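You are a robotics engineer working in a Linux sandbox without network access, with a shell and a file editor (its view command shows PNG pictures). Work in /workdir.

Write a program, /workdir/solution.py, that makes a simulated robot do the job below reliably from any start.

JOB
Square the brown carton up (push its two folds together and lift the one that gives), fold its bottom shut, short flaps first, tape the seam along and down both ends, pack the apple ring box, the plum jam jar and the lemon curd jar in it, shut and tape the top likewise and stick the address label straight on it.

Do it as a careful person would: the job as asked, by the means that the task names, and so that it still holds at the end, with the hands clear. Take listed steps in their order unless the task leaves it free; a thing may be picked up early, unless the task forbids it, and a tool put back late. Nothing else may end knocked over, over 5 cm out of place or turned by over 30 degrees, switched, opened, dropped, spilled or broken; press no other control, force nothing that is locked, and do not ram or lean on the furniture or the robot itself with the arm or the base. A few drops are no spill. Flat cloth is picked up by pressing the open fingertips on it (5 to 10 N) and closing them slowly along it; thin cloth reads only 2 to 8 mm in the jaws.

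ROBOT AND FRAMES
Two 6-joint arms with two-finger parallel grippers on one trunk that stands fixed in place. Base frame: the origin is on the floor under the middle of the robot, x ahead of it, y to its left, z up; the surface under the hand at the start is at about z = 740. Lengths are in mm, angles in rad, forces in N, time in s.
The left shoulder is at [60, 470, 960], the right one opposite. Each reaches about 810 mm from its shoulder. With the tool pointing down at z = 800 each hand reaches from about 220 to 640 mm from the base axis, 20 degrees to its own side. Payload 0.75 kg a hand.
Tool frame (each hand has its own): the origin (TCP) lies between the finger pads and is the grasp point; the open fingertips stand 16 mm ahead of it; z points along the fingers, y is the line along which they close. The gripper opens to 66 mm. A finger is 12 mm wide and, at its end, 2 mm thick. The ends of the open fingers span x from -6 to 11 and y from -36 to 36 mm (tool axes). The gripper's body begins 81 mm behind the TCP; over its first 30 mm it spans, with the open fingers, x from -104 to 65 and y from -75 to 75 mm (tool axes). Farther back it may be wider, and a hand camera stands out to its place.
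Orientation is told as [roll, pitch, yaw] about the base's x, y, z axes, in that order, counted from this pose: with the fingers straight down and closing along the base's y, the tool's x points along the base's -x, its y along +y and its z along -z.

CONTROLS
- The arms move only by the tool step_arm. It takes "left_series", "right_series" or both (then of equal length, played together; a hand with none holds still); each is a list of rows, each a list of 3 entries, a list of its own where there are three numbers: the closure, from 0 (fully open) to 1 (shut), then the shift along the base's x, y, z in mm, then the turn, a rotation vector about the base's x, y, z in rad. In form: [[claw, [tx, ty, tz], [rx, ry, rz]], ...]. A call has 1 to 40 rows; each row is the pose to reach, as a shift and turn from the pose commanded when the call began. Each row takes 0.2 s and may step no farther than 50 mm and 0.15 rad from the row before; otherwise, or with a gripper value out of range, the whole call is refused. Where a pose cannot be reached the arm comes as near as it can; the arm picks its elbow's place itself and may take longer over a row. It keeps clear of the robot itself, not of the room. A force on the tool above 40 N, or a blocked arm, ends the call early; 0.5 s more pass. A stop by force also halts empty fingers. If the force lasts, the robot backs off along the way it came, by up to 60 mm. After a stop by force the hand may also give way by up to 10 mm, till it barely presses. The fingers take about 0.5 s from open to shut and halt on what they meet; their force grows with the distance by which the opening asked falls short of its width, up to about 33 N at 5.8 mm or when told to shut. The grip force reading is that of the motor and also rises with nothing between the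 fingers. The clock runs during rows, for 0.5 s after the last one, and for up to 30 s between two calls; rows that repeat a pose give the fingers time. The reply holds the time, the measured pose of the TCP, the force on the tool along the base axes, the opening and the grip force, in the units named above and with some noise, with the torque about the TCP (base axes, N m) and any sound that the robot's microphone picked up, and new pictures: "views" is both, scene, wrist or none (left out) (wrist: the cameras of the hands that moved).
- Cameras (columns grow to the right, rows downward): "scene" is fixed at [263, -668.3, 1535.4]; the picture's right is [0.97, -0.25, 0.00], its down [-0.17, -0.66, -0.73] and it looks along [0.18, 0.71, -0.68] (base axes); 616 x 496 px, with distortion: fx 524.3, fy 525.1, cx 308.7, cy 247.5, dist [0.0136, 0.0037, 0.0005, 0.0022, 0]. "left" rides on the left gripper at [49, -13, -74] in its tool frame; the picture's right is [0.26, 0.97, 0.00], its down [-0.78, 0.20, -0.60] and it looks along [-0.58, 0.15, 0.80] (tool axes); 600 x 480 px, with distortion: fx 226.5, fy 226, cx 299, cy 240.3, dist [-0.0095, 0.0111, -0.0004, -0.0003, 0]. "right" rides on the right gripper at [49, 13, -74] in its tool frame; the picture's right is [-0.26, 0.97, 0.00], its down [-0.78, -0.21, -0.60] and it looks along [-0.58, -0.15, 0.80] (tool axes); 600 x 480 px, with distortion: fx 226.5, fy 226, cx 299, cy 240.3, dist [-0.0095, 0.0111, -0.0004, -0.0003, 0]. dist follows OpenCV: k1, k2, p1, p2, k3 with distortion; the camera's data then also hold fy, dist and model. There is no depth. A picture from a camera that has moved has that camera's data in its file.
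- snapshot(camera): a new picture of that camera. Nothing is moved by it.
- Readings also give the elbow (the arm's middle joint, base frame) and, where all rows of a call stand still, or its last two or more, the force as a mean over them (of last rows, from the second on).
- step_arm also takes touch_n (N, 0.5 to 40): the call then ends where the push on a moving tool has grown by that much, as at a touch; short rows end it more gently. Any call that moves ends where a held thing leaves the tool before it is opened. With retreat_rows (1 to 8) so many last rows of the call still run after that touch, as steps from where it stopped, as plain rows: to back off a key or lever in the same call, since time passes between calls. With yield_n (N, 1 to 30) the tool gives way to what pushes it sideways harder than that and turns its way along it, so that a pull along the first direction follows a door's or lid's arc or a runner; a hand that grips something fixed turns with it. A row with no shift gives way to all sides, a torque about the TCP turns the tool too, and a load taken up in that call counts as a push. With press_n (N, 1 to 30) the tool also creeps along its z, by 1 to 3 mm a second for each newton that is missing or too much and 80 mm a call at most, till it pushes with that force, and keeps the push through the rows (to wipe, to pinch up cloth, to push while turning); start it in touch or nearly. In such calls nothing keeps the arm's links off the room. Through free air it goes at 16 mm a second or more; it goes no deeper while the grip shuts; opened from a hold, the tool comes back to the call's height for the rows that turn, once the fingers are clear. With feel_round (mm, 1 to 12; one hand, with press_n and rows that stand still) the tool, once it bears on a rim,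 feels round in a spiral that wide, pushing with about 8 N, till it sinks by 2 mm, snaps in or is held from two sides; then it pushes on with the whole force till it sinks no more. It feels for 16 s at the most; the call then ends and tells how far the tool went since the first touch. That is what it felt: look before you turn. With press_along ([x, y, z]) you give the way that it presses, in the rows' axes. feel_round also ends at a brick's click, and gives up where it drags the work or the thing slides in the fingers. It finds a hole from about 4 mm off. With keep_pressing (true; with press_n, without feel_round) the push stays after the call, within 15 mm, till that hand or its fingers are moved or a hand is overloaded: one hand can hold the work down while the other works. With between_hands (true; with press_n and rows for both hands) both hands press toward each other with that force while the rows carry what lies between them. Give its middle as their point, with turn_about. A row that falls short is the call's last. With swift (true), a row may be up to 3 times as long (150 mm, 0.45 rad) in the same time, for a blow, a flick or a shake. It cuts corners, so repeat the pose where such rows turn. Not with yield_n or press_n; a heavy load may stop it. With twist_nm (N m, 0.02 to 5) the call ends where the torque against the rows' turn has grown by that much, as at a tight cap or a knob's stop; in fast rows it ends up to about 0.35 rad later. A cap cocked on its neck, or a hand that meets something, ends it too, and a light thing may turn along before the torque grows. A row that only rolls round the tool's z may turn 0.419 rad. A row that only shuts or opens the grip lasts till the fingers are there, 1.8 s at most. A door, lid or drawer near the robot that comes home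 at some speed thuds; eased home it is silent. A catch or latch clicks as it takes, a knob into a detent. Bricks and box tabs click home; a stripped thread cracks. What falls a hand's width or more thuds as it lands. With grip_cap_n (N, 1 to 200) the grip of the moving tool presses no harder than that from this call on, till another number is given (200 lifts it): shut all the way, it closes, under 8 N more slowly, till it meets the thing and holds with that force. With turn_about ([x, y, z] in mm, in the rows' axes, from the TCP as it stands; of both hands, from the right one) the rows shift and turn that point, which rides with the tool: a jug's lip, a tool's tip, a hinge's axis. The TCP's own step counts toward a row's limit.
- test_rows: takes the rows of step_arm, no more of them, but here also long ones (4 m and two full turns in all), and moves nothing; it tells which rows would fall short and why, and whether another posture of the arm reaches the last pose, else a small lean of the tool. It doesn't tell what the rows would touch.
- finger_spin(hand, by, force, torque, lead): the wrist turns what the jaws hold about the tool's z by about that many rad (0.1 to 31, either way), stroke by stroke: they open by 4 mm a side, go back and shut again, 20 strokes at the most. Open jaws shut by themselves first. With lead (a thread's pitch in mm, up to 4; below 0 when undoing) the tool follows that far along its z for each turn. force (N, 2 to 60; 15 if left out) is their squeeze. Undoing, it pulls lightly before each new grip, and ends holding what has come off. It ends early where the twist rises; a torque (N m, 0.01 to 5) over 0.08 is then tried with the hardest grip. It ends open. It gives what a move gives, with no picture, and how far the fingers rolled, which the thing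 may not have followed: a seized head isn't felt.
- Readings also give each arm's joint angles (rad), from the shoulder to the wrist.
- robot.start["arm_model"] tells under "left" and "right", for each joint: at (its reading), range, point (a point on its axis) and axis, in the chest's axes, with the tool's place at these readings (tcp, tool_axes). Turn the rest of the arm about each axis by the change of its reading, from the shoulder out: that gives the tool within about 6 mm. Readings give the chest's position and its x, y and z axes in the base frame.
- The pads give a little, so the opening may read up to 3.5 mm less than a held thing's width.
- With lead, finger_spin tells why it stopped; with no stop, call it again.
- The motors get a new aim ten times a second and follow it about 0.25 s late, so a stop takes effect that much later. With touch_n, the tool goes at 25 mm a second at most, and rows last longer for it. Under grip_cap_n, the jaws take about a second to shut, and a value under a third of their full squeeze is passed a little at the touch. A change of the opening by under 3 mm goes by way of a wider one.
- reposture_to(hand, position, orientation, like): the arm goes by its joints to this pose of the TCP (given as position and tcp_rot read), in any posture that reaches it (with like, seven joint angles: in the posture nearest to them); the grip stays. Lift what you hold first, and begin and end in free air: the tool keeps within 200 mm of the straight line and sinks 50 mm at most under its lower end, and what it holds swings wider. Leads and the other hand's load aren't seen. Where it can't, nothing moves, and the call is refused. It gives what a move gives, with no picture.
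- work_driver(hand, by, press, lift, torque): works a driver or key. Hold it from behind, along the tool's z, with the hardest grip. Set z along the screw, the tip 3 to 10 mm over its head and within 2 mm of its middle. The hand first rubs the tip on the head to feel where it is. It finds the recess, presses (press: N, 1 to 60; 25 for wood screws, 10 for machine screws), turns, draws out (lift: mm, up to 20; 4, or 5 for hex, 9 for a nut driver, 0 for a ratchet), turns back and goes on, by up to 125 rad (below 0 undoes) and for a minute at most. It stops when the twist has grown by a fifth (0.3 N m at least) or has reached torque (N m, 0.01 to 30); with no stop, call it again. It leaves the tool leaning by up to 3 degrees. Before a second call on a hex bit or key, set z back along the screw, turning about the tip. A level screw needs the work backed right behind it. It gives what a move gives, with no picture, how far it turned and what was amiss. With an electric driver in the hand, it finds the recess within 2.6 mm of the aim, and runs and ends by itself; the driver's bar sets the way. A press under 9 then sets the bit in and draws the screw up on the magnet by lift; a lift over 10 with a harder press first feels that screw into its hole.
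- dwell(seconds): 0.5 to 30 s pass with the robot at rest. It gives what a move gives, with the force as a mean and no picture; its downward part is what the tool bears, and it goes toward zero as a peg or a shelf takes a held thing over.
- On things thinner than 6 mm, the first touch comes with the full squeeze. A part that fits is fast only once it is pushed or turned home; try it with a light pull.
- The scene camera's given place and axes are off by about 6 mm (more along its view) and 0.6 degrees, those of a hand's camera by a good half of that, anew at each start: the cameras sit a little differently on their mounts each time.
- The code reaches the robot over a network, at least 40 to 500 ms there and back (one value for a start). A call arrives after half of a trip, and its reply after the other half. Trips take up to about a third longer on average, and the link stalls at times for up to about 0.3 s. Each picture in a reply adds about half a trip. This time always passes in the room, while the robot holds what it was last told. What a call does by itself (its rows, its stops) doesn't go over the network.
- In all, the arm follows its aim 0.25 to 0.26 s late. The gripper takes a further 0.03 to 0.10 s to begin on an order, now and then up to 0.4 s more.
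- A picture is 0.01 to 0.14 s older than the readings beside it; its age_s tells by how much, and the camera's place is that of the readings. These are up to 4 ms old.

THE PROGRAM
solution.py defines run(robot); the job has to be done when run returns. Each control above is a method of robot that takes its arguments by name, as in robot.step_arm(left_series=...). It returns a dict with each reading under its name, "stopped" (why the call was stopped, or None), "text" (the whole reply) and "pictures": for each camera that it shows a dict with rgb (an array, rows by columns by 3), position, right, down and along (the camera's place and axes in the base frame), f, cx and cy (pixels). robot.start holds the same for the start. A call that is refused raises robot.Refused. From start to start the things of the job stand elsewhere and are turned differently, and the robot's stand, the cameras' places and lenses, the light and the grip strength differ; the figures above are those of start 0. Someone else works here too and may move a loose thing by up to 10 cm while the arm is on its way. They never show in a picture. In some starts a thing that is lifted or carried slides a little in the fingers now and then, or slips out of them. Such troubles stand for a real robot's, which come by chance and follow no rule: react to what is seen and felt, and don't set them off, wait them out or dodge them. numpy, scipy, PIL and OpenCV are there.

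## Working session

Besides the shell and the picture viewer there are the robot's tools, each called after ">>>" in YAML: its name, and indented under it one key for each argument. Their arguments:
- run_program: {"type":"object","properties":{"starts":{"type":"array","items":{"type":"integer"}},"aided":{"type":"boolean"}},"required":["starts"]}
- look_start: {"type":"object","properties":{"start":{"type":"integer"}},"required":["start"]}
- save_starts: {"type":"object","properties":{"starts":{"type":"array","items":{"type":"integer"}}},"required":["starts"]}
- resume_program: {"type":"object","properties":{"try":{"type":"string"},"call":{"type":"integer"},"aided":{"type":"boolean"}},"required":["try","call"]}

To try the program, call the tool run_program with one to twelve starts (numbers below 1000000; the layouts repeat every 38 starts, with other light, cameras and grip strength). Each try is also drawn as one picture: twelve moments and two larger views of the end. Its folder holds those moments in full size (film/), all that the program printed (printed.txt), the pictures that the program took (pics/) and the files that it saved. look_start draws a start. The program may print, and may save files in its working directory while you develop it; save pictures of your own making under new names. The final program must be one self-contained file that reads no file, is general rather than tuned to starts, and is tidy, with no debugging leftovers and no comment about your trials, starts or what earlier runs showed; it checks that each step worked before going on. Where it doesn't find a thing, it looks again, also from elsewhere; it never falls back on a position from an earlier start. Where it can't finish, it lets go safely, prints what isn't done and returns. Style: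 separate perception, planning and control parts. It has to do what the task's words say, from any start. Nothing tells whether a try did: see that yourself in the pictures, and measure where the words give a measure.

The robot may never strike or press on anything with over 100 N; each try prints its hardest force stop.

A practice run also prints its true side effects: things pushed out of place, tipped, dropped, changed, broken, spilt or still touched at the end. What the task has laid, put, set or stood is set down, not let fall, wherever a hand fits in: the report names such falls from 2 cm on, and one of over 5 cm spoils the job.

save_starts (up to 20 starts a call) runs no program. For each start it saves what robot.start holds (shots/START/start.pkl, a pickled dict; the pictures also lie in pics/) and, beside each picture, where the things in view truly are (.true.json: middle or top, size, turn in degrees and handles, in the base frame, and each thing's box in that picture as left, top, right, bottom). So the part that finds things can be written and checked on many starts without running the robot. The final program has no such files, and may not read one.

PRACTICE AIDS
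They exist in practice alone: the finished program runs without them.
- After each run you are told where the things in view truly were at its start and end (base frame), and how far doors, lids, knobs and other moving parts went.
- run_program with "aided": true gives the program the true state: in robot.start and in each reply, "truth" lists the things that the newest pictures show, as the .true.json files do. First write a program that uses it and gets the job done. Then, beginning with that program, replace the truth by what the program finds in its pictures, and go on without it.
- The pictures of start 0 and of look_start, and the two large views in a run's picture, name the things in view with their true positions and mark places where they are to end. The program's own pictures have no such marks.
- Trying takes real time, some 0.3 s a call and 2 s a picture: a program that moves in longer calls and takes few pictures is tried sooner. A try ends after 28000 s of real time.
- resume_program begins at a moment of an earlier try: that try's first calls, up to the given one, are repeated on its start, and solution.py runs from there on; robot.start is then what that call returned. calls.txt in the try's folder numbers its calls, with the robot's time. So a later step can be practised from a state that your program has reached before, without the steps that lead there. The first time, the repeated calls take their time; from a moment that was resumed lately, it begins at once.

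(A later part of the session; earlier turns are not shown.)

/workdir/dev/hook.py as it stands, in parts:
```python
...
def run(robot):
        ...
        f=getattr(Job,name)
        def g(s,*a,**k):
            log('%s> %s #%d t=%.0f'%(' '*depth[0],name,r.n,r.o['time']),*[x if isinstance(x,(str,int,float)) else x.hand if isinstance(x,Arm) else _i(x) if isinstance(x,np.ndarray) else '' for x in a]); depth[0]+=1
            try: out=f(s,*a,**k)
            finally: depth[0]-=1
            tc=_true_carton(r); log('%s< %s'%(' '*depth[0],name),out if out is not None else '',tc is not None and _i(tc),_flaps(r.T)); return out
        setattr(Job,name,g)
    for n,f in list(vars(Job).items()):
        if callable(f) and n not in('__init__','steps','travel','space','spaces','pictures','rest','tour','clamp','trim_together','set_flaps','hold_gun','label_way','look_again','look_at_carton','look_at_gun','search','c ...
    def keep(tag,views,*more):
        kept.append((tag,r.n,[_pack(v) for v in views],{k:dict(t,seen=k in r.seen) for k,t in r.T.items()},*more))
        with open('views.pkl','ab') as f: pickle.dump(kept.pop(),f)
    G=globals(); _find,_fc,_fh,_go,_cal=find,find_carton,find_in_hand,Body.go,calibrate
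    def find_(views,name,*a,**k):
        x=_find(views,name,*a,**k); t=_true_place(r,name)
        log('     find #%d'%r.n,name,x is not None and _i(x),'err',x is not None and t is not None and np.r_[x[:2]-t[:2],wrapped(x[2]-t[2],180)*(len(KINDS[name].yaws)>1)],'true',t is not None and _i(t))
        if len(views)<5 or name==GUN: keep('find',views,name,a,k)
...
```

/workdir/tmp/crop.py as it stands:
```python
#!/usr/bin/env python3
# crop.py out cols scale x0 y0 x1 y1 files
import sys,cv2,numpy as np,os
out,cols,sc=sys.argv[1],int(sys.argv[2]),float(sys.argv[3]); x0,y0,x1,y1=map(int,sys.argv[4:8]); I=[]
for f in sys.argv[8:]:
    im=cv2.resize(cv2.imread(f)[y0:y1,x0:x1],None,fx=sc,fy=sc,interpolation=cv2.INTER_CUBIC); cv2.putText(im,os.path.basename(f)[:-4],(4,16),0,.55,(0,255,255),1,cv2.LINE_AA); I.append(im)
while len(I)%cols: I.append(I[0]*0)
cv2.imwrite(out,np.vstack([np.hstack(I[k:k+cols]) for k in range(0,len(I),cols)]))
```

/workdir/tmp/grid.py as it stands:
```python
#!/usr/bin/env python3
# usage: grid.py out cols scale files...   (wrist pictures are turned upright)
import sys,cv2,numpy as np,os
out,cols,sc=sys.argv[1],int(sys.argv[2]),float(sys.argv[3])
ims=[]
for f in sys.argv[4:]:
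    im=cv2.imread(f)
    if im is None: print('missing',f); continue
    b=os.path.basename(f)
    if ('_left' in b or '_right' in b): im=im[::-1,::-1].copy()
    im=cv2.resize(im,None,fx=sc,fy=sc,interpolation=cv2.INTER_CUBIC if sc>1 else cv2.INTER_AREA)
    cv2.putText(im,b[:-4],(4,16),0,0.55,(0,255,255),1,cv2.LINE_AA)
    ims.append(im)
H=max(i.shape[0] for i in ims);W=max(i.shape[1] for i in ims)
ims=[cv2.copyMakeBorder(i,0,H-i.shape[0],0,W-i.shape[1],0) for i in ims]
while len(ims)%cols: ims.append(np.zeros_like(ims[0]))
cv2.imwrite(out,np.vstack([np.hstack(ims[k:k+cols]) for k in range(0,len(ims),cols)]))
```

```bash
cd /workdir; cat runs/061*/log.txt | sed -e ':a;N;$!ba;s/ *txt #[0-9]* heard: \([a-z, ]*\)\n\([^\n]*\)/\2 <<\1/g' | cut -c1-150; ls runs/061*/pics | grep scene.png | tr '\n' ' '
```

```text
restored (np.float64(1.0379854129706607), '/workdir/runs/060_start10/state.pkl') 5
== 5 tape the bottom #206 t=407 real=0
> tape #206 t=407
 > take_gun #206 t=407
     find #210 tape gun [458 -442 9] err [ 1.2  0.1 -0.1] true [457 -442 9 769 0]
     in hand #215 (array([-1.2, -1.4, -1. ]), array([ 1.3, -4.2, -0.9]))
 < take_gun  [374 -142 871 -21 90] bb=90 fb=90 lb=90 rb=90 bt=5 ft=-3 lw=88
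 > roller_at #216 t=432 145 30 0
 < roller_at Pose(p=array([ 544.8, -194. , 1128.8]), R=array([[-0.3, -0.9,  0.2],
       [-0.7,  0.3,  0.6],
       [-0.7,  0. , -0.8]])) [374 -142 871 -21 90] bb=90 fb=90 lb=90 rb=90 bt=5 ft=-3 lw=88
     in hand #219 (array([ 0.7,  0.2, -0.4]), array([-0.1, -0.2,  0. ]))
     carton #222 24 [373 -143 -21 -3] moved [-1 -3 -0] err [-0.6 -1.4  0.4] share 0.69 n 74 (1, (90, 90, 90, 90), (0, 0, 0, 0)) bb=90 fb=90 lb=90 rb=9
 > roller_at #222 t=443 135 -45 0
 < roller_at Pose(p=array([ 534.6, -194. , 1053.9]), R=array([[-0.3, -0.9,  0.2],
       [-0.7,  0.4,  0.6],
       [-0.7,  0. , -0.8]])) [374 -142 871 -21 90] bb=90 fb=90 lb=90 rb=90 bt=5 ft=-3 lw=88
 > roll_to #223 t=448 126 -45 0
  > roller_at #223 t=448 126 -45 0
  < roller_at Pose(p=array([ 526.2, -190.8, 1053.9]), R=array([[-0.3, -0.9,  0.2],
       [-0.7,  0.4,  0.6],
       [-0.7,  0. , -0.8]])) [374 -142 871 -21 90] bb=90 fb=90 lb=90 rb=90 bt=5 ft=-3 lw=88
 < roll_to  [374 -142 871 -21 90] bb=90 fb=90 lb=90 rb=90 bt=5 ft=-3 lw=88
  R #224 (126, -45, 0) [127 -0 -46] sl 0 tilt 0.6 F [6 6 -3]
 > roll_to #224 t=450 120.5 -45 0 90 6
  > roller_at #224 t=450 120.5 -45 0
  < roller_at Pose(p=array([ 521. , -188.8, 1053.9]), R=array([[-0.3, -0.9,  0.2],
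       [-0.7,  0.4,  0.6],
       [-0.7,  0. , -0.8]])) [374 -142 871 -21 90] bb=90 fb=90 lb=90 rb=90 bt=5 ft=-3 lw=88
 < roll_to  [374 -140 871 -21 90] bb=90 fb=90 lb=90 rb=90 bt=4 ft=-3 lw=88 <<rip
  R #225 (120.5, -45, 0, 90, 6) [103 -0 -42] sl -1 tilt 0.6 F [11 4 -3]
 > roll_to #225 t=452 120.5 -39 0 90 6 2
  > roller_at #225 t=452 120.5 -39 0
  < roller_at Pose(p=array([ 521. , -188.8, 1059.9]), R=array([[-0.3, -0.9,  0.2],
       [-0.7,  0.4,  0.6],
       [-0.7,  0. , -0.8]])) [374 -140 871 -21 90] bb=90 fb=90 lb=90 rb=90 bt=4 ft=-3 lw=88
 < roll_to  [374 -140 871 -21 90] bb=90 fb=90 lb=90 rb=90 bt=4 ft=-3 lw=88 <<rip
  R #226 (120.5, -39, 0, 90, 6, 2) [103 -0 -34] sl -1 tilt 0.6 F [7 0 -8]
 > roll_to #226 t=454 120.5 -33 0 90 6 2
  > roller_at #226 t=454 120.5 -33 0
  < roller_at Pose(p=array([ 521. , -188.8, 1065.9]), R=array([[-0.3, -0.9,  0.2],
       [-0.7,  0.4,  0.6],
       [-0.7,  0. , -0.8]])) [374 -140 871 -21 90] bb=90 fb=90 lb=90 rb=90 bt=4 ft=-3 lw=88
 < roll_to  [374 -140 871 -21 90] bb=90 fb=90 lb=90 rb=90 bt=4 ft=-3 lw=88
  R #227 (120.5, -33, 0, 90, 6, 2) [103 0 -29] sl -1 tilt 0.6 F [7 2 -7]
 > roll_to #227 t=455 120.5 -27 0 90 6 2
  > roller_at #227 t=455 120.5 -27 0
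  < roller_at Pose(p=array([ 521. , -188.8, 1071.9]), R=array([[-0.3, -0.9,  0.2],
       [-0.7,  0.4,  0.6],
       [-0.7,  0. , -0.8]])) [374 -140 871 -21 90] bb=90 fb=90 lb=90 rb=90 bt=4 ft=-3 lw=88
 < roll_to  [374 -140 871 -21 90] bb=90 fb=90 lb=90 rb=90 bt=4 ft=-3 lw=88
  R #228 (120.5, -27, 0, 90, 6, 2) [103 -0 -23] sl -1 tilt 0.7 F [7 0 -8]
 > roll_to #228 t=457 120.5 -21 0 90 6 2
  > roller_at #228 t=457 120.5 -21 0
  < roller_at Pose(p=array([ 521. , -188.8, 1077.9]), R=array([[-0.3, -0.9,  0.2],
       [-0.7,  0.4,  0.6],
       [-0.7,  0. , -0.8]])) [374 -140 871 -21 90] bb=90 fb=90 lb=90 rb=90 bt=4 ft=-3 lw=88
 < roll_to  [374 -140 871 -21 90] bb=90 fb=90 lb=90 rb=90 bt=4 ft=-3 lw=88
  R #229 (120.5, -21, 0, 90, 6, 2) [103 1 -16] sl -1 tilt 0.5 F [5 0 -7]
 > roll_to #229 t=458 120.5 -15 0 90 6 2
  > roller_at #229 t=458 120.5 -15 0
  < roller_at Pose(p=array([ 521. , -188.8, 1083.9]), R=array([[-0.3, -0.9,  0.2],
       [-0.7,  0.4,  0.6],
       [-0.7,  0. , -0.8]])) [374 -140 871 -21 90] bb=90 fb=90 lb=90 rb=90 bt=4 ft=-3 lw=88
 < roll_to  [374 -140 871 -21 90] bb=90 fb=90 lb=90 rb=90 bt=4 ft=-3 lw=88 <<rip
  R #230 (120.5, -15, 0, 90, 6, 2) [103 -0 -9] sl -2 tilt 0.7 F [7 0 -8]
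 > roll_to #230 t=459 120.5 -9 0 90 6 2
  > roller_at #230 t=459 120.5 -9 0
  < roller_at Pose(p=array([ 521. , -188.8, 1089.9]), R=array([[-0.3, -0.9,  0.2],
       [-0.7,  0.4,  0.6],
       [-0.7,  0. , -0.8]])) [374 -140 871 -21 90] bb=90 fb=90 lb=90 rb=90 bt=4 ft=-3 lw=88
 < roll_to  [374 -140 871 -21 90] bb=90 fb=90 lb=90 rb=90 bt=4 ft=-3 lw=88
  R #231 (120.5, -9, 0, 90, 6, 2) [103 1 -4] sl -2 tilt 0.4 F [5 -1 -8]
 > roll_to #231 t=461 120.5 -3 0 90 6 2
  > roller_at #231 t=461 120.5 -3 0
  < roller_at Pose(p=array([ 521. , -188.8, 1095.9]), R=array([[-0.3, -0.9,  0.2],
       [-0.7,  0.4,  0.6],
       [-0.7,  0. , -0.8]])) [374 -140 871 -21 90] bb=90 fb=90 lb=90 rb=90 bt=4 ft=-3 lw=88
 < roll_to  [374 -140 871 -21 90] bb=90 fb=90 lb=90 rb=90 bt=4 ft=-3 lw=88 <<rip
  R #232 (120.5, -3, 0, 90, 6, 2) [100 2 6] sl -1 tilt 0.1 F [6 1 -3]
 > roll_to #232 t=462 121 8 0 90 1 2
  > roller_at #232 t=462 121 8 0
  < roller_at Pose(p=array([ 521.5, -189. , 1106.9]), R=array([[-0.3, -0.9,  0.2],
       [-0.7,  0.4,  0.6],
       [-0.7,  0. , -0.8]])) [374 -140 871 -21 90] bb=90 fb=90 lb=90 rb=90 bt=4 ft=-3 lw=88
 < roll_to  [374 -140 871 -21 90] bb=90 fb=90 lb=90 rb=90 bt=4 ft=-3 lw=88
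  R #233 (121, 8, 0, 90, 1, 2) [113 1 12] sl 0 tilt -0.1 F [-5 -4 -7]
 > roll_to #233 t=464 118 24 -2
  > roller_at #233 t=464 118 24 -2
  < roller_at Pose(p=array([ 512.9, -185.7, 1124. ]), R=array([[-0.3, -0.9,  0.2],
       [-0.7,  0.4,  0.6],
       [-0.7, -0. , -0.8]])) [374 -140 871 -21 90] bb=90 fb=90 lb=90 rb=90 bt=4 ft=-3 lw=88
 < roll_to  [374 -140 871 -21 90] bb=90 fb=90 lb=90 rb=90 bt=4 ft=-3 lw=88
  R #234 (118, 24, -2) [116 -2 18] sl -1 tilt 0.7 F [2 2 -7]
     in hand #235 (array([0.4, 0.3, 3. ]), array([ 0.5, -3.1, -0.2]))
 > roll_to #235 t=466 98 22 -4
  > roller_at #235 t=466 98 22 -4
  < roller_at Pose(p=array([ 489. , -176.1, 1125.1]), R=array([[-0.3, -0.9,  0.2],
       [-0.8,  0.3,  0.6],
       [-0.6, -0. , -0.8]])) [374 -140 871 -21 90] bb=90 fb=90 lb=90 rb=90 bt=4 ft=-3 lw=88
 < roll_to  [374 -140 871 -21 90] bb=90 fb=90 lb=90 rb=90 bt=4 ft=-3 lw=88
  R #236 (98, 22, -4) [100 -1 22] sl -4 tilt 0.6 F [5 6 -2]
 > roll_to #236 t=468 98 12 -4 0 12
  > roller_at #236 t=468 98 12 -4
  < roller_at Pose(p=array([ 489. , -176.1, 1115.1]), R=array([[-0.3, -0.9,  0.2],
       [-0.8,  0.3,  0.6],
       [-0.6, -0. , -0.8]])) [374 -140 871 -21 90] bb=90 fb=90 lb=90 rb=90 bt=4 ft=-3 lw=88
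 < roll_to  [374 -140 871 -21 90] bb=90 fb=90 lb=90 rb=90 bt=4 ft=-3 lw=88
  R #237 (98, 12, -4, 0, 12) [102 0 12] sl -4 tilt -0.5 F [4 2 11]
 > roll_to #237 t=470 93 12 -5 0 14 2
  > roller_at #237 t=470 93 12 -5
  < roller_at Pose(p=array([ 481.3, -173.2, 1115.5]), R=array([[-0.2, -0.9,  0.3],
       [-0.8,  0.3,  0.6],
       [-0.6, -0.1, -0.8]])) [374 -140 871 -21 90] bb=90 fb=90 lb=90 rb=90 bt=4 ft=-3 lw=88
 < roll_to  [374 -140 871 -21 90] bb=90 fb=90 lb=90 rb=90 bt=4 ft=-3 lw=88 <<rip
  R #238 (93, 12, -5, 0, 14, 2) [86 1 12] sl -5 tilt -0.1 F [5 3 11]
 > roll_to #238 t=472 88 12 -5 0 14 2
  > roller_at #238 t=472 88 12 -5
  < roller_at Pose(p=array([ 476.6, -171.5, 1115.5]), R=array([[-0.2, -0.9,  0.3],
       [-0.8,  0.3,  0.6],
       [-0.6, -0.1, -0.8]])) [374 -140 871 -21 90] bb=90 fb=90 lb=90 rb=90 bt=4 ft=-3 lw=88
 < roll_to  [374 -140 871 -21 90] bb=90 fb=90 lb=90 rb=90 bt=4 ft=-3 lw=88
  R #239 (88, 12, -5, 0, 14, 2) [85 1 12] sl -5 tilt -0.1 F [5 3 10]
 > roll_to #239 t=473 83 12 -5 0 14 2
  > roller_at #239 t=473 83 12 -5
  < roller_at Pose(p=array([ 471.9, -169.7, 1115.5]), R=array([[-0.2, -0.9,  0.3],
       [-0.8,  0.3,  0.6],
       [-0.6, -0.1, -0.8]])) [374 -140 871 -21 90] bb=90 fb=90 lb=90 rb=90 bt=4 ft=-3 lw=88
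 < roll_to  [374 -140 871 -21 90] bb=90 fb=90 lb=90 rb=90 bt=4 ft=-3 lw=88
  R #240 (83, 12, -5, 0, 14, 2) [80 1 12] sl -5 tilt -0.1 F [5 3 12]
 > roll_to #240 t=474 78 12 -5 0 14 2
  > roller_at #240 t=474 78 12 -5
  < roller_at Pose(p=array([ 467.3, -167.9, 1115.5]), R=array([[-0.2, -0.9,  0.3],
       [-0.8,  0.3,  0.6],
       [-0.6, -0.1, -0.8]])) [374 -140 871 -21 90] bb=90 fb=90 lb=90 rb=90 bt=4 ft=-3 lw=88
 < roll_to  [374 -140 871 -21 90] bb=90 fb=90 lb=90 rb=90 bt=4 ft=-3 lw=88 <<rip
  R #241 (78, 12, -5, 0, 14, 2) [76 0 12] sl -5 tilt -0.1 F [5 3 11]
 > roll_to #241 t=476 73 12 -5 0 14 2
  > roller_at #241 t=476 73 12 -5
  < roller_at Pose(p=array([ 462.6, -166.2, 1115.5]), R=array([[-0.2, -0.9,  0.3],
       [-0.8,  0.3,  0.6],
       [-0.6, -0.1, -0.8]])) [374 -140 871 -21 90] bb=90 fb=90 lb=90 rb=90 bt=4 ft=-3 lw=88
 < roll_to  [374 -140 871 -21 90] bb=90 fb=90 lb=90 rb=90 bt=4 ft=-3 lw=88
  R #242 (73, 12, -5, 0, 14, 2) [71 -0 12] sl -5 tilt -0.1 F [4 2 10]
 > roll_to #242 t=477 68 12 -5 0 14 2
  > roller_at #242 t=477 68 12 -5
  < roller_at Pose(p=array([ 457.9, -164.4, 1115.5]), R=array([[-0.2, -0.9,  0.3],
       [-0.8,  0.3,  0.6],
       [-0.6, -0.1, -0.8]])) [374 -140 871 -21 90] bb=90 fb=90 lb=90 rb=90 bt=4 ft=-3 lw=88
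 < roll_to  [374 -140 871 -21 90] bb=90 fb=90 lb=90 rb=90 bt=4 ft=-3 lw=88
  R #243 (68, 12, -5, 0, 14, 2) [66 0 12] sl -5 tilt -0.1 F [6 3 11]
 > roll_to #243 t=478 63 12 -5 0 14 2
  > roller_at #243 t=478 63 12 -5
  < roller_at Pose(p=array([ 453.2, -162.6, 1115.5]), R=array([[-0.2, -0.9,  0.3],
       [-0.8,  0.3,  0.6],
       [-0.6, -0.1, -0.8]])) [374 -140 871 -21 90] bb=90 fb=90 lb=90 rb=90 bt=4 ft=-3 lw=88
 < roll_to  [374 -140 871 -21 90] bb=90 fb=90 lb=90 rb=90 bt=4 ft=-3 lw=88
  R #244 (63, 12, -5, 0, 14, 2) [61 -0 12] sl -5 tilt -0.1 F [6 3 11]
 > roll_to #244 t=480 58 12 -5 0 14 2
  > roller_at #244 t=480 58 12 -5
  < roller_at Pose(p=array([ 448.6, -160.8, 1115.5]), R=array([[-0.2, -0.9,  0.3],
       [-0.8,  0.3,  0.6],
       [-0.6, -0.1, -0.8]])) [374 -140 871 -21 90] bb=90 fb=90 lb=90 rb=90 bt=4 ft=-3 lw=88
 < roll_to  [374 -140 871 -21 90] bb=90 fb=90 lb=90 rb=90 bt=4 ft=-3 lw=88 <<rip
  R #245 (58, 12, -5, 0, 14, 2) [55 -0 12] sl -5 tilt 0.0 F [4 3 10]
 > roll_to #249 t=488 53 12 -7 0 12 2
  > roller_at #249 t=488 53 12 -7
  < roller_at Pose(p=array([ 437.9, -156.8, 1116. ]), R=array([[-0.2, -0.9,  0.3],
       [-0.8,  0.3,  0.5],
       [-0.6, -0.1, -0.8]])) [374 -140 871 -21 90] bb=90 fb=90 lb=90 rb=90 bt=4 ft=-3 lw=88
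 < roll_to  [374 -138 871 -21 90] bb=90 fb=90 lb=90 rb=90 bt=4 ft=-3 lw=88
  R #250 (53, 12, -7, 0, 12, 2) [48 1 12] sl -7 tilt -0.3 F [3 3 9]
 > roll_to #250 t=490 48 12 -7 0 12 2
  > roller_at #250 t=490 48 12 -7
  < roller_at Pose(p=array([ 433.2, -155. , 1116. ]), R=array([[-0.2, -0.9,  0.3],
       [-0.8,  0.3,  0.5],
       [-0.6, -0.1, -0.8]])) [374 -138 871 -21 90] bb=90 fb=90 lb=90 rb=90 bt=4 ft=-3 lw=88
 < roll_to  [374 -138 871 -21 90] bb=90 fb=90 lb=90 rb=90 bt=4 ft=-3 lw=88
  R #251 (48, 12, -7, 0, 12, 2) [43 1 12] sl -7 tilt -0.4 F [4 4 8]
 > roll_to #251 t=491 43 12 -7 0 12 2
  > roller_at #251 t=491 43 12 -7
  < roller_at Pose(p=array([ 428.6, -153.3, 1116. ]), R=array([[-0.2, -0.9,  0.3],
       [-0.8,  0.3,  0.5],
       [-0.6, -0.1, -0.8]])) [374 -138 871 -21 90] bb=90 fb=90 lb=90 rb=90 bt=4 ft=-3 lw=88
 < roll_to  [374 -138 871 -21 90] bb=90 fb=90 lb=90 rb=90 bt=4 ft=-3 lw=88 <<rip
  R #252 (43, 12, -7, 0, 12, 2) [39 1 12] sl -7 tilt -0.4 F [3 3 9]
 > roll_to #252 t=492 38 12 -7 0 12 2
  > roller_at #252 t=492 38 12 -7
  < roller_at Pose(p=array([ 423.9, -151.5, 1116. ]), R=array([[-0.2, -0.9,  0.3],
       [-0.8,  0.3,  0.5],
       [-0.6, -0.1, -0.8]])) [374 -138 871 -21 90] bb=90 fb=90 lb=90 rb=90 bt=4 ft=-3 lw=88
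 < roll_to  [374 -138 871 -21 90] bb=90 fb=90 lb=90 rb=90 bt=4 ft=-3 lw=88
  R #253 (38, 12, -7, 0, 12, 2) [33 1 12] sl -7 tilt -0.6 F [2 2 7]
 > roll_to #253 t=494 33 12 -7 0 12 2
  > roller_at #253 t=494 33 12 -7
  < roller_at Pose(p=array([ 419.2, -149.7, 1116. ]), R=array([[-0.2, -0.9,  0.3],
       [-0.8,  0.3,  0.5],
       [-0.6, -0.1, -0.8]])) [374 -138 871 -21 90] bb=90 fb=90 lb=90 rb=90 bt=4 ft=-3 lw=88
 < roll_to  [374 -138 871 -21 90] bb=90 fb=90 lb=90 rb=90 bt=4 ft=-3 lw=88
  R #254 (33, 12, -7, 0, 12, 2) [28 0 12] sl -6 tilt -0.4 F [4 4 8]
 > roll_to #254 t=495 28 12 -7 0 12 2
  > roller_at #254 t=495 28 12 -7
  < roller_at Pose(p=array([ 414.5, -148. , 1116. ]), R=array([[-0.2, -0.9,  0.3],
       [-0.8,  0.3,  0.5],
       [-0.6, -0.1, -0.8]])) [374 -138 871 -21 90] bb=90 fb=90 lb=90 rb=90 bt=4 ft=-3 lw=88
 < roll_to  [374 -138 871 -21 90] bb=90 fb=90 lb=90 rb=90 bt=4 ft=-3 lw=88 <<rip
  R #255 (28, 12, -7, 0, 12, 2) [23 -1 12] sl -6 tilt -0.3 F [3 3 9]
 > roll_to #256 t=496 23 12 -7 0 12 2
  > roller_at #256 t=496 23 12 -7
  < roller_at Pose(p=array([ 409.9, -146.2, 1116. ]), R=array([[-0.2, -0.9,  0.3],
       [-0.8,  0.3,  0.5],
       [-0.6, -0.1, -0.8]])) [374 -138 871 -21 90] bb=90 fb=90 lb=90 rb=90 bt=4 ft=-3 lw=88
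 < roll_to  [374 -138 871 -21 90] bb=90 fb=90 lb=90 rb=90 bt=4 ft=-3 lw=88
  R #257 (23, 12, -7, 0, 12, 2) [20 -2 12] sl -7 tilt -0.1 F [3 3 9]
 > roll_to #257 t=498 18 12 -7 0 12 2
  > roller_at #257 t=498 18 12 -7
  < roller_at Pose(p=array([ 405.2, -144.4, 1116. ]), R=array([[-0.2, -0.9,  0.3],
       [-0.8,  0.3,  0.5],
       [-0.6, -0.1, -0.8]])) [374 -138 871 -21 90] bb=90 fb=90 lb=90 rb=90 bt=4 ft=-3 lw=88
 < roll_to  [374 -138 871 -21 90] bb=90 fb=90 lb=90 rb=90 bt=4 ft=-3 lw=88
  R #258 (18, 12, -7, 0, 12, 2) [14 -0 12] sl -6 tilt -0.1 F [4 2 10]
 > roll_to #258 t=499 13 12 -7 0 12 2
  > roller_at #258 t=499 13 12 -7
  < roller_at Pose(p=array([ 400.5, -142.6, 1116. ]), R=array([[-0.2, -0.9,  0.3],
       [-0.8,  0.3,  0.5],
       [-0.6, -0.1, -0.8]])) [374 -138 871 -21 90] bb=90 fb=90 lb=90 rb=90 bt=4 ft=-3 lw=88
 < roll_to  [374 -138 871 -21 90] bb=90 fb=90 lb=90 rb=90 bt=4 ft=-3 lw=88
  R #259 (13, 12, -7, 0, 12, 2) [8 0 12] sl -6 tilt -0.1 F [4 3 9]
 > roll_to #259 t=500 8 12 -7 0 12 2
  > roller_at #259 t=500 8 12 -7
  < roller_at Pose(p=array([ 395.8, -140.9, 1116. ]), R=array([[-0.2, -0.9,  0.3],
       [-0.8,  0.3,  0.5],
       [-0.6, -0.1, -0.8]])) [374 -138 871 -21 90] bb=90 fb=90 lb=90 rb=90 bt=4 ft=-3 lw=88
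 < roll_to  [374 -138 871 -21 90] bb=90 fb=90 lb=90 rb=90 bt=4 ft=-3 lw=88 <<rip
  R #260 (8, 12, -7, 0, 12, 2) [2 0 13] sl -6 tilt -0.1 F [3 4 9]
 > roll_to #260 t=502 3 12 -7 0 12 2
  > roller_at #260 t=502 3 12 -7
  < roller_at Pose(p=array([ 391.2, -139.1, 1116. ]), R=array([[-0.2, -0.9,  0.3],
       [-0.8,  0.3,  0.5],
       [-0.6, -0.1, -0.8]])) [374 -138 871 -21 90] bb=90 fb=90 lb=90 rb=90 bt=4 ft=-3 lw=88
 < roll_to  [374 -138 871 -21 90] bb=90 fb=90 lb=90 rb=90 bt=4 ft=-3 lw=88
  R #261 (3, 12, -7, 0, 12, 2) [-1 -0 13] sl -6 tilt 0.0 F [3 3 10]
 > roll_to #261 t=503 -2 12 -7 0 12 2
  > roller_at #261 t=503 -2 12 -7
  < roller_at Pose(p=array([ 386.5, -137.3, 1116. ]), R=array([[-0.2, -0.9,  0.3],
       [-0.8,  0.3,  0.5],
       [-0.6, -0.1, -0.8]])) [374 -138 871 -21 90] bb=90 fb=90 lb=90 rb=90 bt=4 ft=-3 lw=88
 < roll_to  [374 -138 871 -21 90] bb=90 fb=90 lb=90 rb=90 bt=4 ft=-3 lw=88
  R #262 (-2, 12, -7, 0, 12, 2) [-5 0 12] sl -7 tilt -0.1 F [3 3 9]
 > roll_to #262 t=504 -7 12 -7 0 12 2
  > roller_at #262 t=504 -7 12 -7
  < roller_at Pose(p=array([ 381.8, -135.6, 1116. ]), R=array([[-0.2, -0.9,  0.3],
       [-0.8,  0.3,  0.5],
       [-0.6, -0.1, -0.8]])) [374 -138 871 -21 90] bb=90 fb=90 lb=90 rb=90 bt=4 ft=-3 lw=88
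 < roll_to  [374 -138 871 -21 90] bb=90 fb=90 lb=90 rb=90 bt=4 ft=-3 lw=88 <<rip
  R #263 (-7, 12, -7, 0, 12, 2) [-11 0 12] sl -6 tilt -0.0 F [3 3 9]
 > roll_to #263 t=506 -12 12 -7 0 12 2
  > roller_at #263 t=506 -12 12 -7
  < roller_at Pose(p=array([ 377.1, -133.8, 1116. ]), R=array([[-0.2, -0.9,  0.3],
       [-0.8,  0.3,  0.5],
       [-0.6, -0.1, -0.8]])) [374 -138 871 -21 90] bb=90 fb=90 lb=90 rb=90 bt=4 ft=-3 lw=88
 < roll_to  [374 -138 871 -21 90] bb=90 fb=90 lb=90 rb=90 bt=4 ft=-3 lw=88
  R #264 (-12, 12, -7, 0, 12, 2) [-16 -0 12] sl -6 tilt -0.1 F [3 3 9]
 > roll_to #265 t=507 -17 12 -7 0 12 2
  > roller_at #265 t=507 -17 12 -7
  < roller_at Pose(p=array([ 372.4, -132. , 1116. ]), R=array([[-0.2, -0.9,  0.3],
       [-0.8,  0.3,  0.5],
       [-0.6, -0.1, -0.8]])) [374 -138 871 -21 90] bb=90 fb=90 lb=90 rb=90 bt=4 ft=-3 lw=88
 < roll_to  [374 -138 871 -21 90] bb=90 fb=90 lb=90 rb=90 bt=4 ft=-3 lw=88
  R #266 (-17, 12, -7, 0, 12, 2) [-21 -1 13] sl -7 tilt -0.3 F [3 2 10]
 > roll_to #266 t=508 -22 12 -7 0 12 2
  > roller_at #266 t=508 -22 12 -7
  < roller_at Pose(p=array([ 367.8, -130.2, 1116. ]), R=array([[-0.2, -0.9,  0.3],
       [-0.8,  0.3,  0.5],
       [-0.6, -0.1, -0.8]])) [374 -138 871 -21 90] bb=90 fb=90 lb=90 rb=90 bt=4 ft=-3 lw=88
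 < roll_to  [374 -138 871 -21 90] bb=90 fb=90 lb=90 rb=90 bt=4 ft=-3 lw=88
  R #267 (-22, 12, -7, 0, 12, 2) [-24 0 12] sl -7 tilt -0.3 F [3 2 10]
 > roll_to #267 t=510 -27 12 -7 0 12 2
  > roller_at #267 t=510 -27 12 -7
  < roller_at Pose(p=array([ 363.1, -128.5, 1116. ]), R=array([[-0.2, -0.9,  0.3],
       [-0.8,  0.3,  0.5],
       [-0.6, -0.1, -0.8]])) [374 -138 871 -21 90] bb=90 fb=90 lb=90 rb=90 bt=4 ft=-3 lw=88
 < roll_to  [374 -138 871 -21 90] bb=90 fb=90 lb=90 rb=90 bt=4 ft=-3 lw=88 <<rip
  R #268 (-27, 12, -7, 0, 12, 2) [-31 -0 13] sl -7 tilt -0.2 F [4 2 10]
 > roll_to #268 t=511 -32 12 -7 0 12 2
  > roller_at #268 t=511 -32 12 -7
  < roller_at Pose(p=array([ 358.4, -126.7, 1116. ]), R=array([[-0.2, -0.9,  0.3],
       [-0.8,  0.3,  0.5],
       [-0.6, -0.1, -0.8]])) [374 -138 871 -21 90] bb=90 fb=90 lb=90 rb=90 bt=4 ft=-3 lw=88
 < roll_to  [374 -138 871 -21 90] bb=90 fb=90 lb=90 rb=90 bt=4 ft=-3 lw=88
  R #269 (-32, 12, -7, 0, 12, 2) [-36 -0 13] sl -7 tilt -0.2 F [3 3 8]
 > roll_to #269 t=513 -37 12 -7 0 12 2
  > roller_at #269 t=513 -37 12 -7
  < roller_at Pose(p=array([ 353.7, -124.9, 1116. ]), R=array([[-0.2, -0.9,  0.3],
       [-0.8,  0.3,  0.5],
       [-0.6, -0.1, -0.8]])) [374 -138 871 -21 90] bb=90 fb=90 lb=90 rb=90 bt=4 ft=-3 lw=88
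 < roll_to  [374 -138 871 -21 90] bb=90 fb=90 lb=90 rb=90 bt=4 ft=-3 lw=88
  R #270 (-37, 12, -7, 0, 12, 2) [-42 -0 12] sl -7 tilt -0.1 F [3 2 9]
 > roll_to #270 t=514 -42 12 -7 0 12 2
  > roller_at #270 t=514 -42 12 -7
  < roller_at Pose(p=array([ 349.1, -123.2, 1116. ]), R=array([[-0.2, -0.9,  0.3],
       [-0.8,  0.3,  0.5],
       [-0.6, -0.1, -0.8]])) [374 -138 871 -21 90] bb=90 fb=90 lb=90 rb=90 bt=4 ft=-3 lw=88
 < roll_to  [374 -138 871 -21 90] bb=90 fb=90 lb=90 rb=90 bt=4 ft=-3 lw=88
  R #271 (-42, 12, -7, 0, 12, 2) [-46 1 13] sl -7 tilt -0.1 F [3 3 9]
 > roll_to #271 t=515 -47 12 -7 0 12 2
  > roller_at #271 t=515 -47 12 -7
  < roller_at Pose(p=array([ 344.4, -121.4, 1116. ]), R=array([[-0.2, -0.9,  0.3],
       [-0.8,  0.3,  0.5],
       [-0.6, -0.1, -0.8]])) [374 -138 871 -21 90] bb=90 fb=90 lb=90 rb=90 bt=4 ft=-3 lw=88
 < roll_to  [374 -138 871 -21 90] bb=90 fb=90 lb=90 rb=90 bt=4 ft=-3 lw=88 <<rip
  R #272 (-47, 12, -7, 0, 12, 2) [-52 -0 13] sl -7 tilt -0.2 F [3 3 10]
 > roll_to #272 t=517 -52 12 -7 0 12 2
  > roller_at #272 t=517 -52 12 -7
  < roller_at Pose(p=array([ 339.7, -119.6, 1116. ]), R=array([[-0.2, -0.9,  0.3],
       [-0.8,  0.3,  0.5],
       [-0.6, -0.1, -0.8]])) [374 -138 871 -21 90] bb=90 fb=90 lb=90 rb=90 bt=4 ft=-3 lw=88
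 < roll_to  [374 -138 871 -21 90] bb=90 fb=90 lb=90 rb=90 bt=4 ft=-3 lw=88
  R #273 (-52, 12, -7, 0, 12, 2) [-57 1 13] sl -7 tilt -0.3 F [2 3 9]
 > roll_to #274 t=518 -57 12 -7 0 12 2
  > roller_at #274 t=518 -57 12 -7
  < roller_at Pose(p=array([ 335. , -117.9, 1116. ]), R=array([[-0.2, -0.9,  0.3],
       [-0.8,  0.3,  0.5],
       [-0.6, -0.1, -0.8]])) [374 -138 871 -21 90] bb=90 fb=90 lb=90 rb=90 bt=4 ft=-3 lw=88
 < roll_to  [374 -138 871 -21 90] bb=90 fb=90 lb=90 rb=90 bt=4 ft=-3 lw=88
  R #275 (-57, 12, -7, 0, 12, 2) [-61 1 12] sl -7 tilt -0.4 F [2 2 10]
 > roll_to #275 t=520 -62 12 -7 0 12 2
  > roller_at #275 t=520 -62 12 -7
  < roller_at Pose(p=array([ 330.4, -116.1, 1116. ]), R=array([[-0.2, -0.9,  0.3],
       [-0.8,  0.3,  0.5],
       [-0.6, -0.1, -0.8]])) [374 -138 871 -21 90] bb=90 fb=90 lb=90 rb=90 bt=4 ft=-3 lw=88
 < roll_to  [374 -138 871 -21 90] bb=90 fb=90 lb=90 rb=90 bt=4 ft=-3 lw=88 <<rip
  R #276 (-62, 12, -7, 0, 12, 2) [-68 -0 13] sl -7 tilt -0.3 F [4 4 8]
 > roll_to #276 t=521 -67 12 -7 0 12 2
  > roller_at #276 t=521 -67 12 -7
  < roller_at Pose(p=array([ 325.7, -114.3, 1116. ]), R=array([[-0.2, -0.9,  0.3],
       [-0.8,  0.3,  0.5],
       [-0.6, -0.1, -0.8]])) [374 -138 871 -21 90] bb=90 fb=90 lb=90 rb=90 bt=4 ft=-3 lw=88
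 < roll_to  [374 -138 871 -21 90] bb=90 fb=90 lb=90 rb=90 bt=4 ft=-3 lw=88
  R #277 (-67, 12, -7, 0, 12, 2) [-70 -0 13] sl -7 tilt -0.4 F [3 3 10]
 > roll_to #277 t=522 -72 12 -7 0 12 2
  > roller_at #277 t=522 -72 12 -7
  < roller_at Pose(p=array([ 321. , -112.5, 1116. ]), R=array([[-0.2, -0.9,  0.3],
       [-0.8,  0.3,  0.5],
       [-0.6, -0.1, -0.8]])) [374 -138 871 -21 90] bb=90 fb=90 lb=90 rb=90 bt=4 ft=-3 lw=88
 < roll_to  [374 -138 871 -21 90] bb=90 fb=90 lb=90 rb=90 bt=4 ft=-3 lw=88
  R #278 (-72, 12, -7, 0, 12, 2) [-77 -0 13] sl -7 tilt -0.4 F [3 3 8]
 > roll_to #278 t=523 -77 12 -7 0 12 2
  > roller_at #278 t=523 -77 12 -7
  < roller_at Pose(p=array([ 316.3, -110.8, 1116. ]), R=array([[-0.2, -0.9,  0.3],
       [-0.8,  0.3,  0.5],
       [-0.6, -0.1, -0.8]])) [374 -138 871 -21 90] bb=90 fb=90 lb=90 rb=90 bt=4 ft=-3 lw=88
 < roll_to  [374 -138 871 -21 90] bb=90 fb=90 lb=90 rb=90 bt=4 ft=-3 lw=88
  R #279 (-77, 12, -7, 0, 12, 2) [-80 -0 13] sl -7 tilt -0.3 F [2 2 9]
 > roll_to #279 t=524 -82 12 -7 0 12 2
  > roller_at #279 t=524 -82 12 -7
  < roller_at Pose(p=array([ 311.7, -109. , 1116. ]), R=array([[-0.2, -0.9,  0.3],
       [-0.8,  0.3,  0.5],
       [-0.6, -0.1, -0.8]])) [374 -138 871 -21 90] bb=90 fb=90 lb=90 rb=90 bt=4 ft=-3 lw=88
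 < roll_to  [374 -138 871 -21 90] bb=90 fb=90 lb=90 rb=90 bt=4 ft=-3 lw=88
  R #280 (-82, 12, -7, 0, 12, 2) [-86 0 13] sl -7 tilt -0.6 F [2 1 10]
 > roll_to #280 t=526 -87 12 -7 0 12 2
  > roller_at #280 t=526 -87 12 -7
  < roller_at Pose(p=array([ 307. , -107.2, 1116. ]), R=array([[-0.2, -0.9,  0.3],
       [-0.8,  0.3,  0.5],
       [-0.6, -0.1, -0.8]])) [374 -138 871 -21 90] bb=90 fb=90 lb=90 rb=90 bt=4 ft=-3 lw=88
 < roll_to  [374 -138 871 -21 90] bb=90 fb=90 lb=90 rb=90 bt=4 ft=-3 lw=88 <<rip
  R #281 (-87, 12, -7, 0, 12, 2) [-92 1 13] sl -7 tilt -0.6 F [3 3 10]
 > roll_to #282 t=527 -108 13 -22 0 5 2
  > roller_at #282 t=527 -108 13 -22
  < roller_at Pose(p=array([ 242.5,  -82.8, 1114. ]), R=array([[-0.1, -0.9,  0.5],
       [-0.8,  0.3,  0.5],
       [-0.6, -0.3, -0.7]])) [374 -138 871 -21 90] bb=90 fb=90 lb=90 rb=90 bt=4 ft=-3 lw=88
 < roll_to  [374 -138 871 -21 90] bb=90 fb=90 lb=90 rb=90 bt=4 ft=-3 lw=88
  R #283 (-108, 13, -22, 0, 5, 2) [-124 -2 4] sl -21 tilt 0.5 F [-0 1 -2]
 > roll_to #283 t=532 -130 10 -42
  > roller_at #283 t=532 -130 10 -42
  < roller_at Pose(p=array([ 166.2,  -53.9, 1088.1]), R=array([[ 0.1, -0.7,  0.7],
       [-0.9,  0.3,  0.4],
       [-0.5, -0.6, -0.6]])) [374 -138 871 -21 90] bb=90 fb=90 lb=90 rb=90 bt=4 ft=-3 lw=88
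 < roll_to  [374 -138 871 -21 90] bb=90 fb=90 lb=90 rb=90 bt=4 ft=-3 lw=88
  R #284 (-130, 10, -42) [-122 -2 8] sl -41 tilt 0.2 F [2 -2 -5]
 > roll_to #284 t=536 -132 -14 -58
  > roller_at #284 t=536 -132 -14 -58
  < roller_at Pose(p=array([ 127.1,  -39.1, 1031.9]), R=array([[ 0.2, -0.5,  0.8],
       [-0.9,  0.2,  0.3],
       [-0.3, -0.8, -0.4]])) [374 -138 871 -21 90] bb=90 fb=90 lb=90 rb=90 bt=4 ft=-3 lw=88
 < roll_to  [374 -138 871 -21 90] bb=90 fb=90 lb=90 rb=90 bt=4 ft=-3 lw=88
  R #285 (-132, -14, -58) [-129 -3 -13] sl -57 tilt 0.2 F [2 -2 -4]
     in hand #286 (array([-0.1,  0.8,  0.2]), array([-0.9,  0.1,  0.1]))
 > roll_to #286 t=540 -120.5 -14 -58 -90 6 2
  > roller_at #286 t=540 -120.5 -14 -58
  < roller_at Pose(p=array([ 138.1,  -43.4, 1032.1]), R=array([[ 0.2, -0.5,  0.8],
       [-0.9,  0.2,  0.3],
       [-0.3, -0.8, -0.4]])) [374 -138 871 -21 90] bb=90 fb=90 lb=90 rb=90 bt=4 ft=-3 lw=88
 < roll_to  [374 -138 871 -21 90] bb=90 fb=90 lb=90 rb=90 bt=4 ft=-3 lw=88 <<rip
  R #287 (-120.5, -14, -58, -90, 6, 2) [-113 1 -13] sl -56 tilt -0.8 F [-10 4 -3]
 > roll_to #287 t=542 -120.5 -19 -58 -90 6 2
  > roller_at #287 t=542 -120.5 -19 -58
  < roller_at Pose(p=array([ 138.1,  -43.4, 1027.1]), R=array([[ 0.2, -0.5,  0.8],
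       [-0.9,  0.2,  0.3],
       [-0.3, -0.8, -0.4]])) [374 -138 871 -21 90] bb=90 fb=90 lb=90 rb=90 bt=4 ft=-3 lw=88
 < roll_to  [374 -138 871 -21 90] bb=90 fb=90 lb=90 rb=90 bt=4 ft=-3 lw=88
  R #288 (-120.5, -19, -58, -90, 6, 2) [-112 1 -15] sl -56 tilt -1.3 F [-7 1 -3]
 > roll_to #288 t=543 -120.5 -24 -58 -90 6 2
  > roller_at #288 t=543 -120.5 -24 -58
  < roller_at Pose(p=array([ 138.1,  -43.4, 1022.1]), R=array([[ 0.2, -0.5,  0.8],
       [-0.9,  0.2,  0.3],
       [-0.3, -0.8, -0.4]])) [374 -138 871 -21 90] bb=90 fb=90 lb=90 rb=90 bt=4 ft=-3 lw=88
 < roll_to  [374 -138 871 -21 90] bb=90 fb=90 lb=90 rb=90 bt=4 ft=-3 lw=88
  R #289 (-120.5, -24, -58, -90, 6, 2) [-112 0 -20] sl -56 tilt -1.0 F [-7 -0 -1]
 > roll_to #289 t=545 -120.5 -29 -58 -90 6 2
  > roller_at #289 t=545 -120.5 -29 -58
  < roller_at Pose(p=array([ 138.1,  -43.4, 1017.1]), R=array([[ 0.2, -0.5,  0.8],
       [-0.9,  0.2,  0.3],
       [-0.3, -0.8, -0.4]])) [374 -138 871 -21 90] bb=90 fb=90 lb=90 rb=90 bt=4 ft=-3 lw=88
 < roll_to  [374 -138 871 -21 90] bb=90 fb=90 lb=90 rb=90 bt=4 ft=-3 lw=88
  R #290 (-120.5, -29, -58, -90, 6, 2) [-112 -1 -24] sl -56 tilt -1.0 F [-6 1 -1]
 > roll_to #290 t=546 -120.5 -34 -58 -90 6 2
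  > roller_at #290 t=546 -120.5 -34 -58
  < roller_at Pose(p=array([ 138.1,  -43.4, 1012.1]), R=array([[ 0.2, -0.5,  0.8],
       [-0.9,  0.2,  0.3],
       [-0.3, -0.8, -0.4]])) [374 -138 871 -21 90] bb=90 fb=90 lb=90 rb=90 bt=4 ft=-3 lw=88
 < roll_to  [374 -138 871 -21 90] bb=90 fb=90 lb=90 rb=90 bt=4 ft=-3 lw=88
  R #291 (-120.5, -34, -58, -90, 6, 2) [-112 -0 -28] sl -56 tilt -0.8 F [-7 0 -1]
 > roll_to #291 t=547 -120.5 -39 -58 -90 6 2
  > roller_at #291 t=547 -120.5 -39 -58
  < roller_at Pose(p=array([ 138.1,  -43.4, 1007.1]), R=array([[ 0.2, -0.5,  0.8],
       [-0.9,  0.2,  0.3],
       [-0.3, -0.8, -0.4]])) [374 -138 871 -21 90] bb=90 fb=90 lb=90 rb=90 bt=4 ft=-3 lw=88
 < roll_to  [374 -138 871 -21 90] bb=90 fb=90 lb=90 rb=90 bt=4 ft=-3 lw=88 <<rip
  R #292 (-120.5, -39, -58, -90, 6, 2) [-112 -0 -35] sl -56 tilt -0.8 F [-6 0 -2]
 > roll_to #292 t=549 -120.5 -44 -58 -90 6 2
  > roller_at #292 t=549 -120.5 -44 -58
  < roller_at Pose(p=array([ 138.1,  -43.4, 1002.1]), R=array([[ 0.2, -0.5,  0.8],
       [-0.9,  0.2,  0.3],
       [-0.3, -0.8, -0.4]])) [374 -138 871 -21 90] bb=90 fb=90 lb=90 rb=90 bt=4 ft=-3 lw=88
 < roll_to  [374 -138 871 -21 90] bb=90 fb=90 lb=90 rb=90 bt=4 ft=-3 lw=88
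  R #293 (-120.5, -44, -58, -90, 6, 2) [-111 0 -40] sl -56 tilt -0.8 F [-7 0 -1]
 > roll_to #293 t=550 -120.5 -46 -50 -90 6
  > roller_at #293 t=550 -120.5 -46 -50
  < roller_at Pose(p=array([ 155.7,  -50. , 1017.6]), R=array([[ 0.1, -0.6,  0.8],
       [-0.9,  0.2,  0.4],
       [-0.4, -0.8, -0.5]])) [374 -138 871 -21 90] bb=90 fb=90 lb=90 rb=90 bt=4 ft=-3 lw=88
 < roll_to  [376 -138 871 -21 90] bb=90 fb=90 lb=90 rb=90 bt=4 ft=-3 lw=88 <<snap
  R #294 (-120.5, -46, -50, -90, 6) [-106 2 -38] sl -48 tilt -1.4 F [-8 6 -6]
 > roll_to #294 t=552 -120.5 -46 -44 -90 6
  > roller_at #294 t=552 -120.5 -46 -44
  < roller_at Pose(p=array([ 170.3,  -55.5, 1028.9]), R=array([[ 0.1, -0.7,  0.7],
       [-0.9,  0.3,  0.4],
       [-0.4, -0.7, -0.6]])) [376 -138 871 -21 90] bb=90 fb=90 lb=90 rb=90 bt=4 ft=-3 lw=88
 < roll_to  [376 -138 871 -21 90] bb=90 fb=90 lb=90 rb=90 bt=4 ft=-3 lw=88
  R #295 (-120.5, -46, -44, -90, 6) [-107 1 -37] sl -42 tilt -1.0 F [-6 4 -7]
 > roll_to #295 t=554 -121.5 -46 -38 -90 6
  > roller_at #295 t=554 -121.5 -46 -38
  < roller_at Pose(p=array([ 184.9,  -61.1, 1038.5]), R=array([[ 0.1, -0.7,  0.7],
       [-0.9,  0.3,  0.4],
       [-0.5, -0.6, -0.6]])) [376 -138 871 -21 90] bb=90 fb=90 lb=90 rb=90 bt=4 ft=-3 lw=88
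 < roll_to  [374 -138 871 -21 90] bb=90 fb=90 lb=90 rb=90 bt=4 ft=-3 lw=88
  R #296 (-121.5, -46, -38, -90, 6) [-109 0 -38] sl -36 tilt -1.0 F [-8 3 -4]
 > roll_to #296 t=556 -145 -46 -42
  > roller_at #296 t=556 -145 -46 -42
  < roller_at Pose(p=array([ 152.4,  -48.8, 1032.2]), R=array([[ 0.1, -0.7,  0.7],
       [-0.9,  0.3,  0.4],
       [-0.5, -0.7, -0.6]])) [374 -138 871 -21 90] bb=90 fb=90 lb=90 rb=90 bt=4 ft=-3 lw=88
 < roll_to  [374 -138 871 -21 90] bb=90 fb=90 lb=90 rb=90 bt=4 ft=-3 lw=88
  R #297 (-145, -46, -42) [-144 -2 -44] sl -42 tilt 0.2 F [3 -3 -5]
 > roller_at #297 t=559 -150 50 -46
 < roller_at Pose(p=array([ 137.7,  -43.2, 1121.3]), R=array([[ 0.1, -0.7,  0.7],
       [-0.9,  0.3,  0.4],
       [-0.4, -0.7, -0.6]])) [374 -138 871 -21 90] bb=90 fb=90 lb=90 rb=90 bt=4 ft=-3 lw=88
FAIL end tape:2015/run_tape:2362
239_scene.png 242_scene.png 254_scene.png 281_scene.png 291_scene.png 300_scene.png 309_scene.png 317_scene.png 335_scene.png 336_scene.png 
```

```bash
cd /workdir; sed -i "s/'leave_walls','reach_for_walls')/'leave_walls','reach_for_walls','roller_at','roll_to','roll_along')/" dev/hook.py; P=runs/061_start10/pics; python3 tmp/crop.py tmp/b.png 1 2.4 190 215 410 410 $P/336_scene.png; python3 tmp/grid.py tmp/a.png 2 1 tmp/b.png $P/337_left.png
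```

```text
(no output)
```

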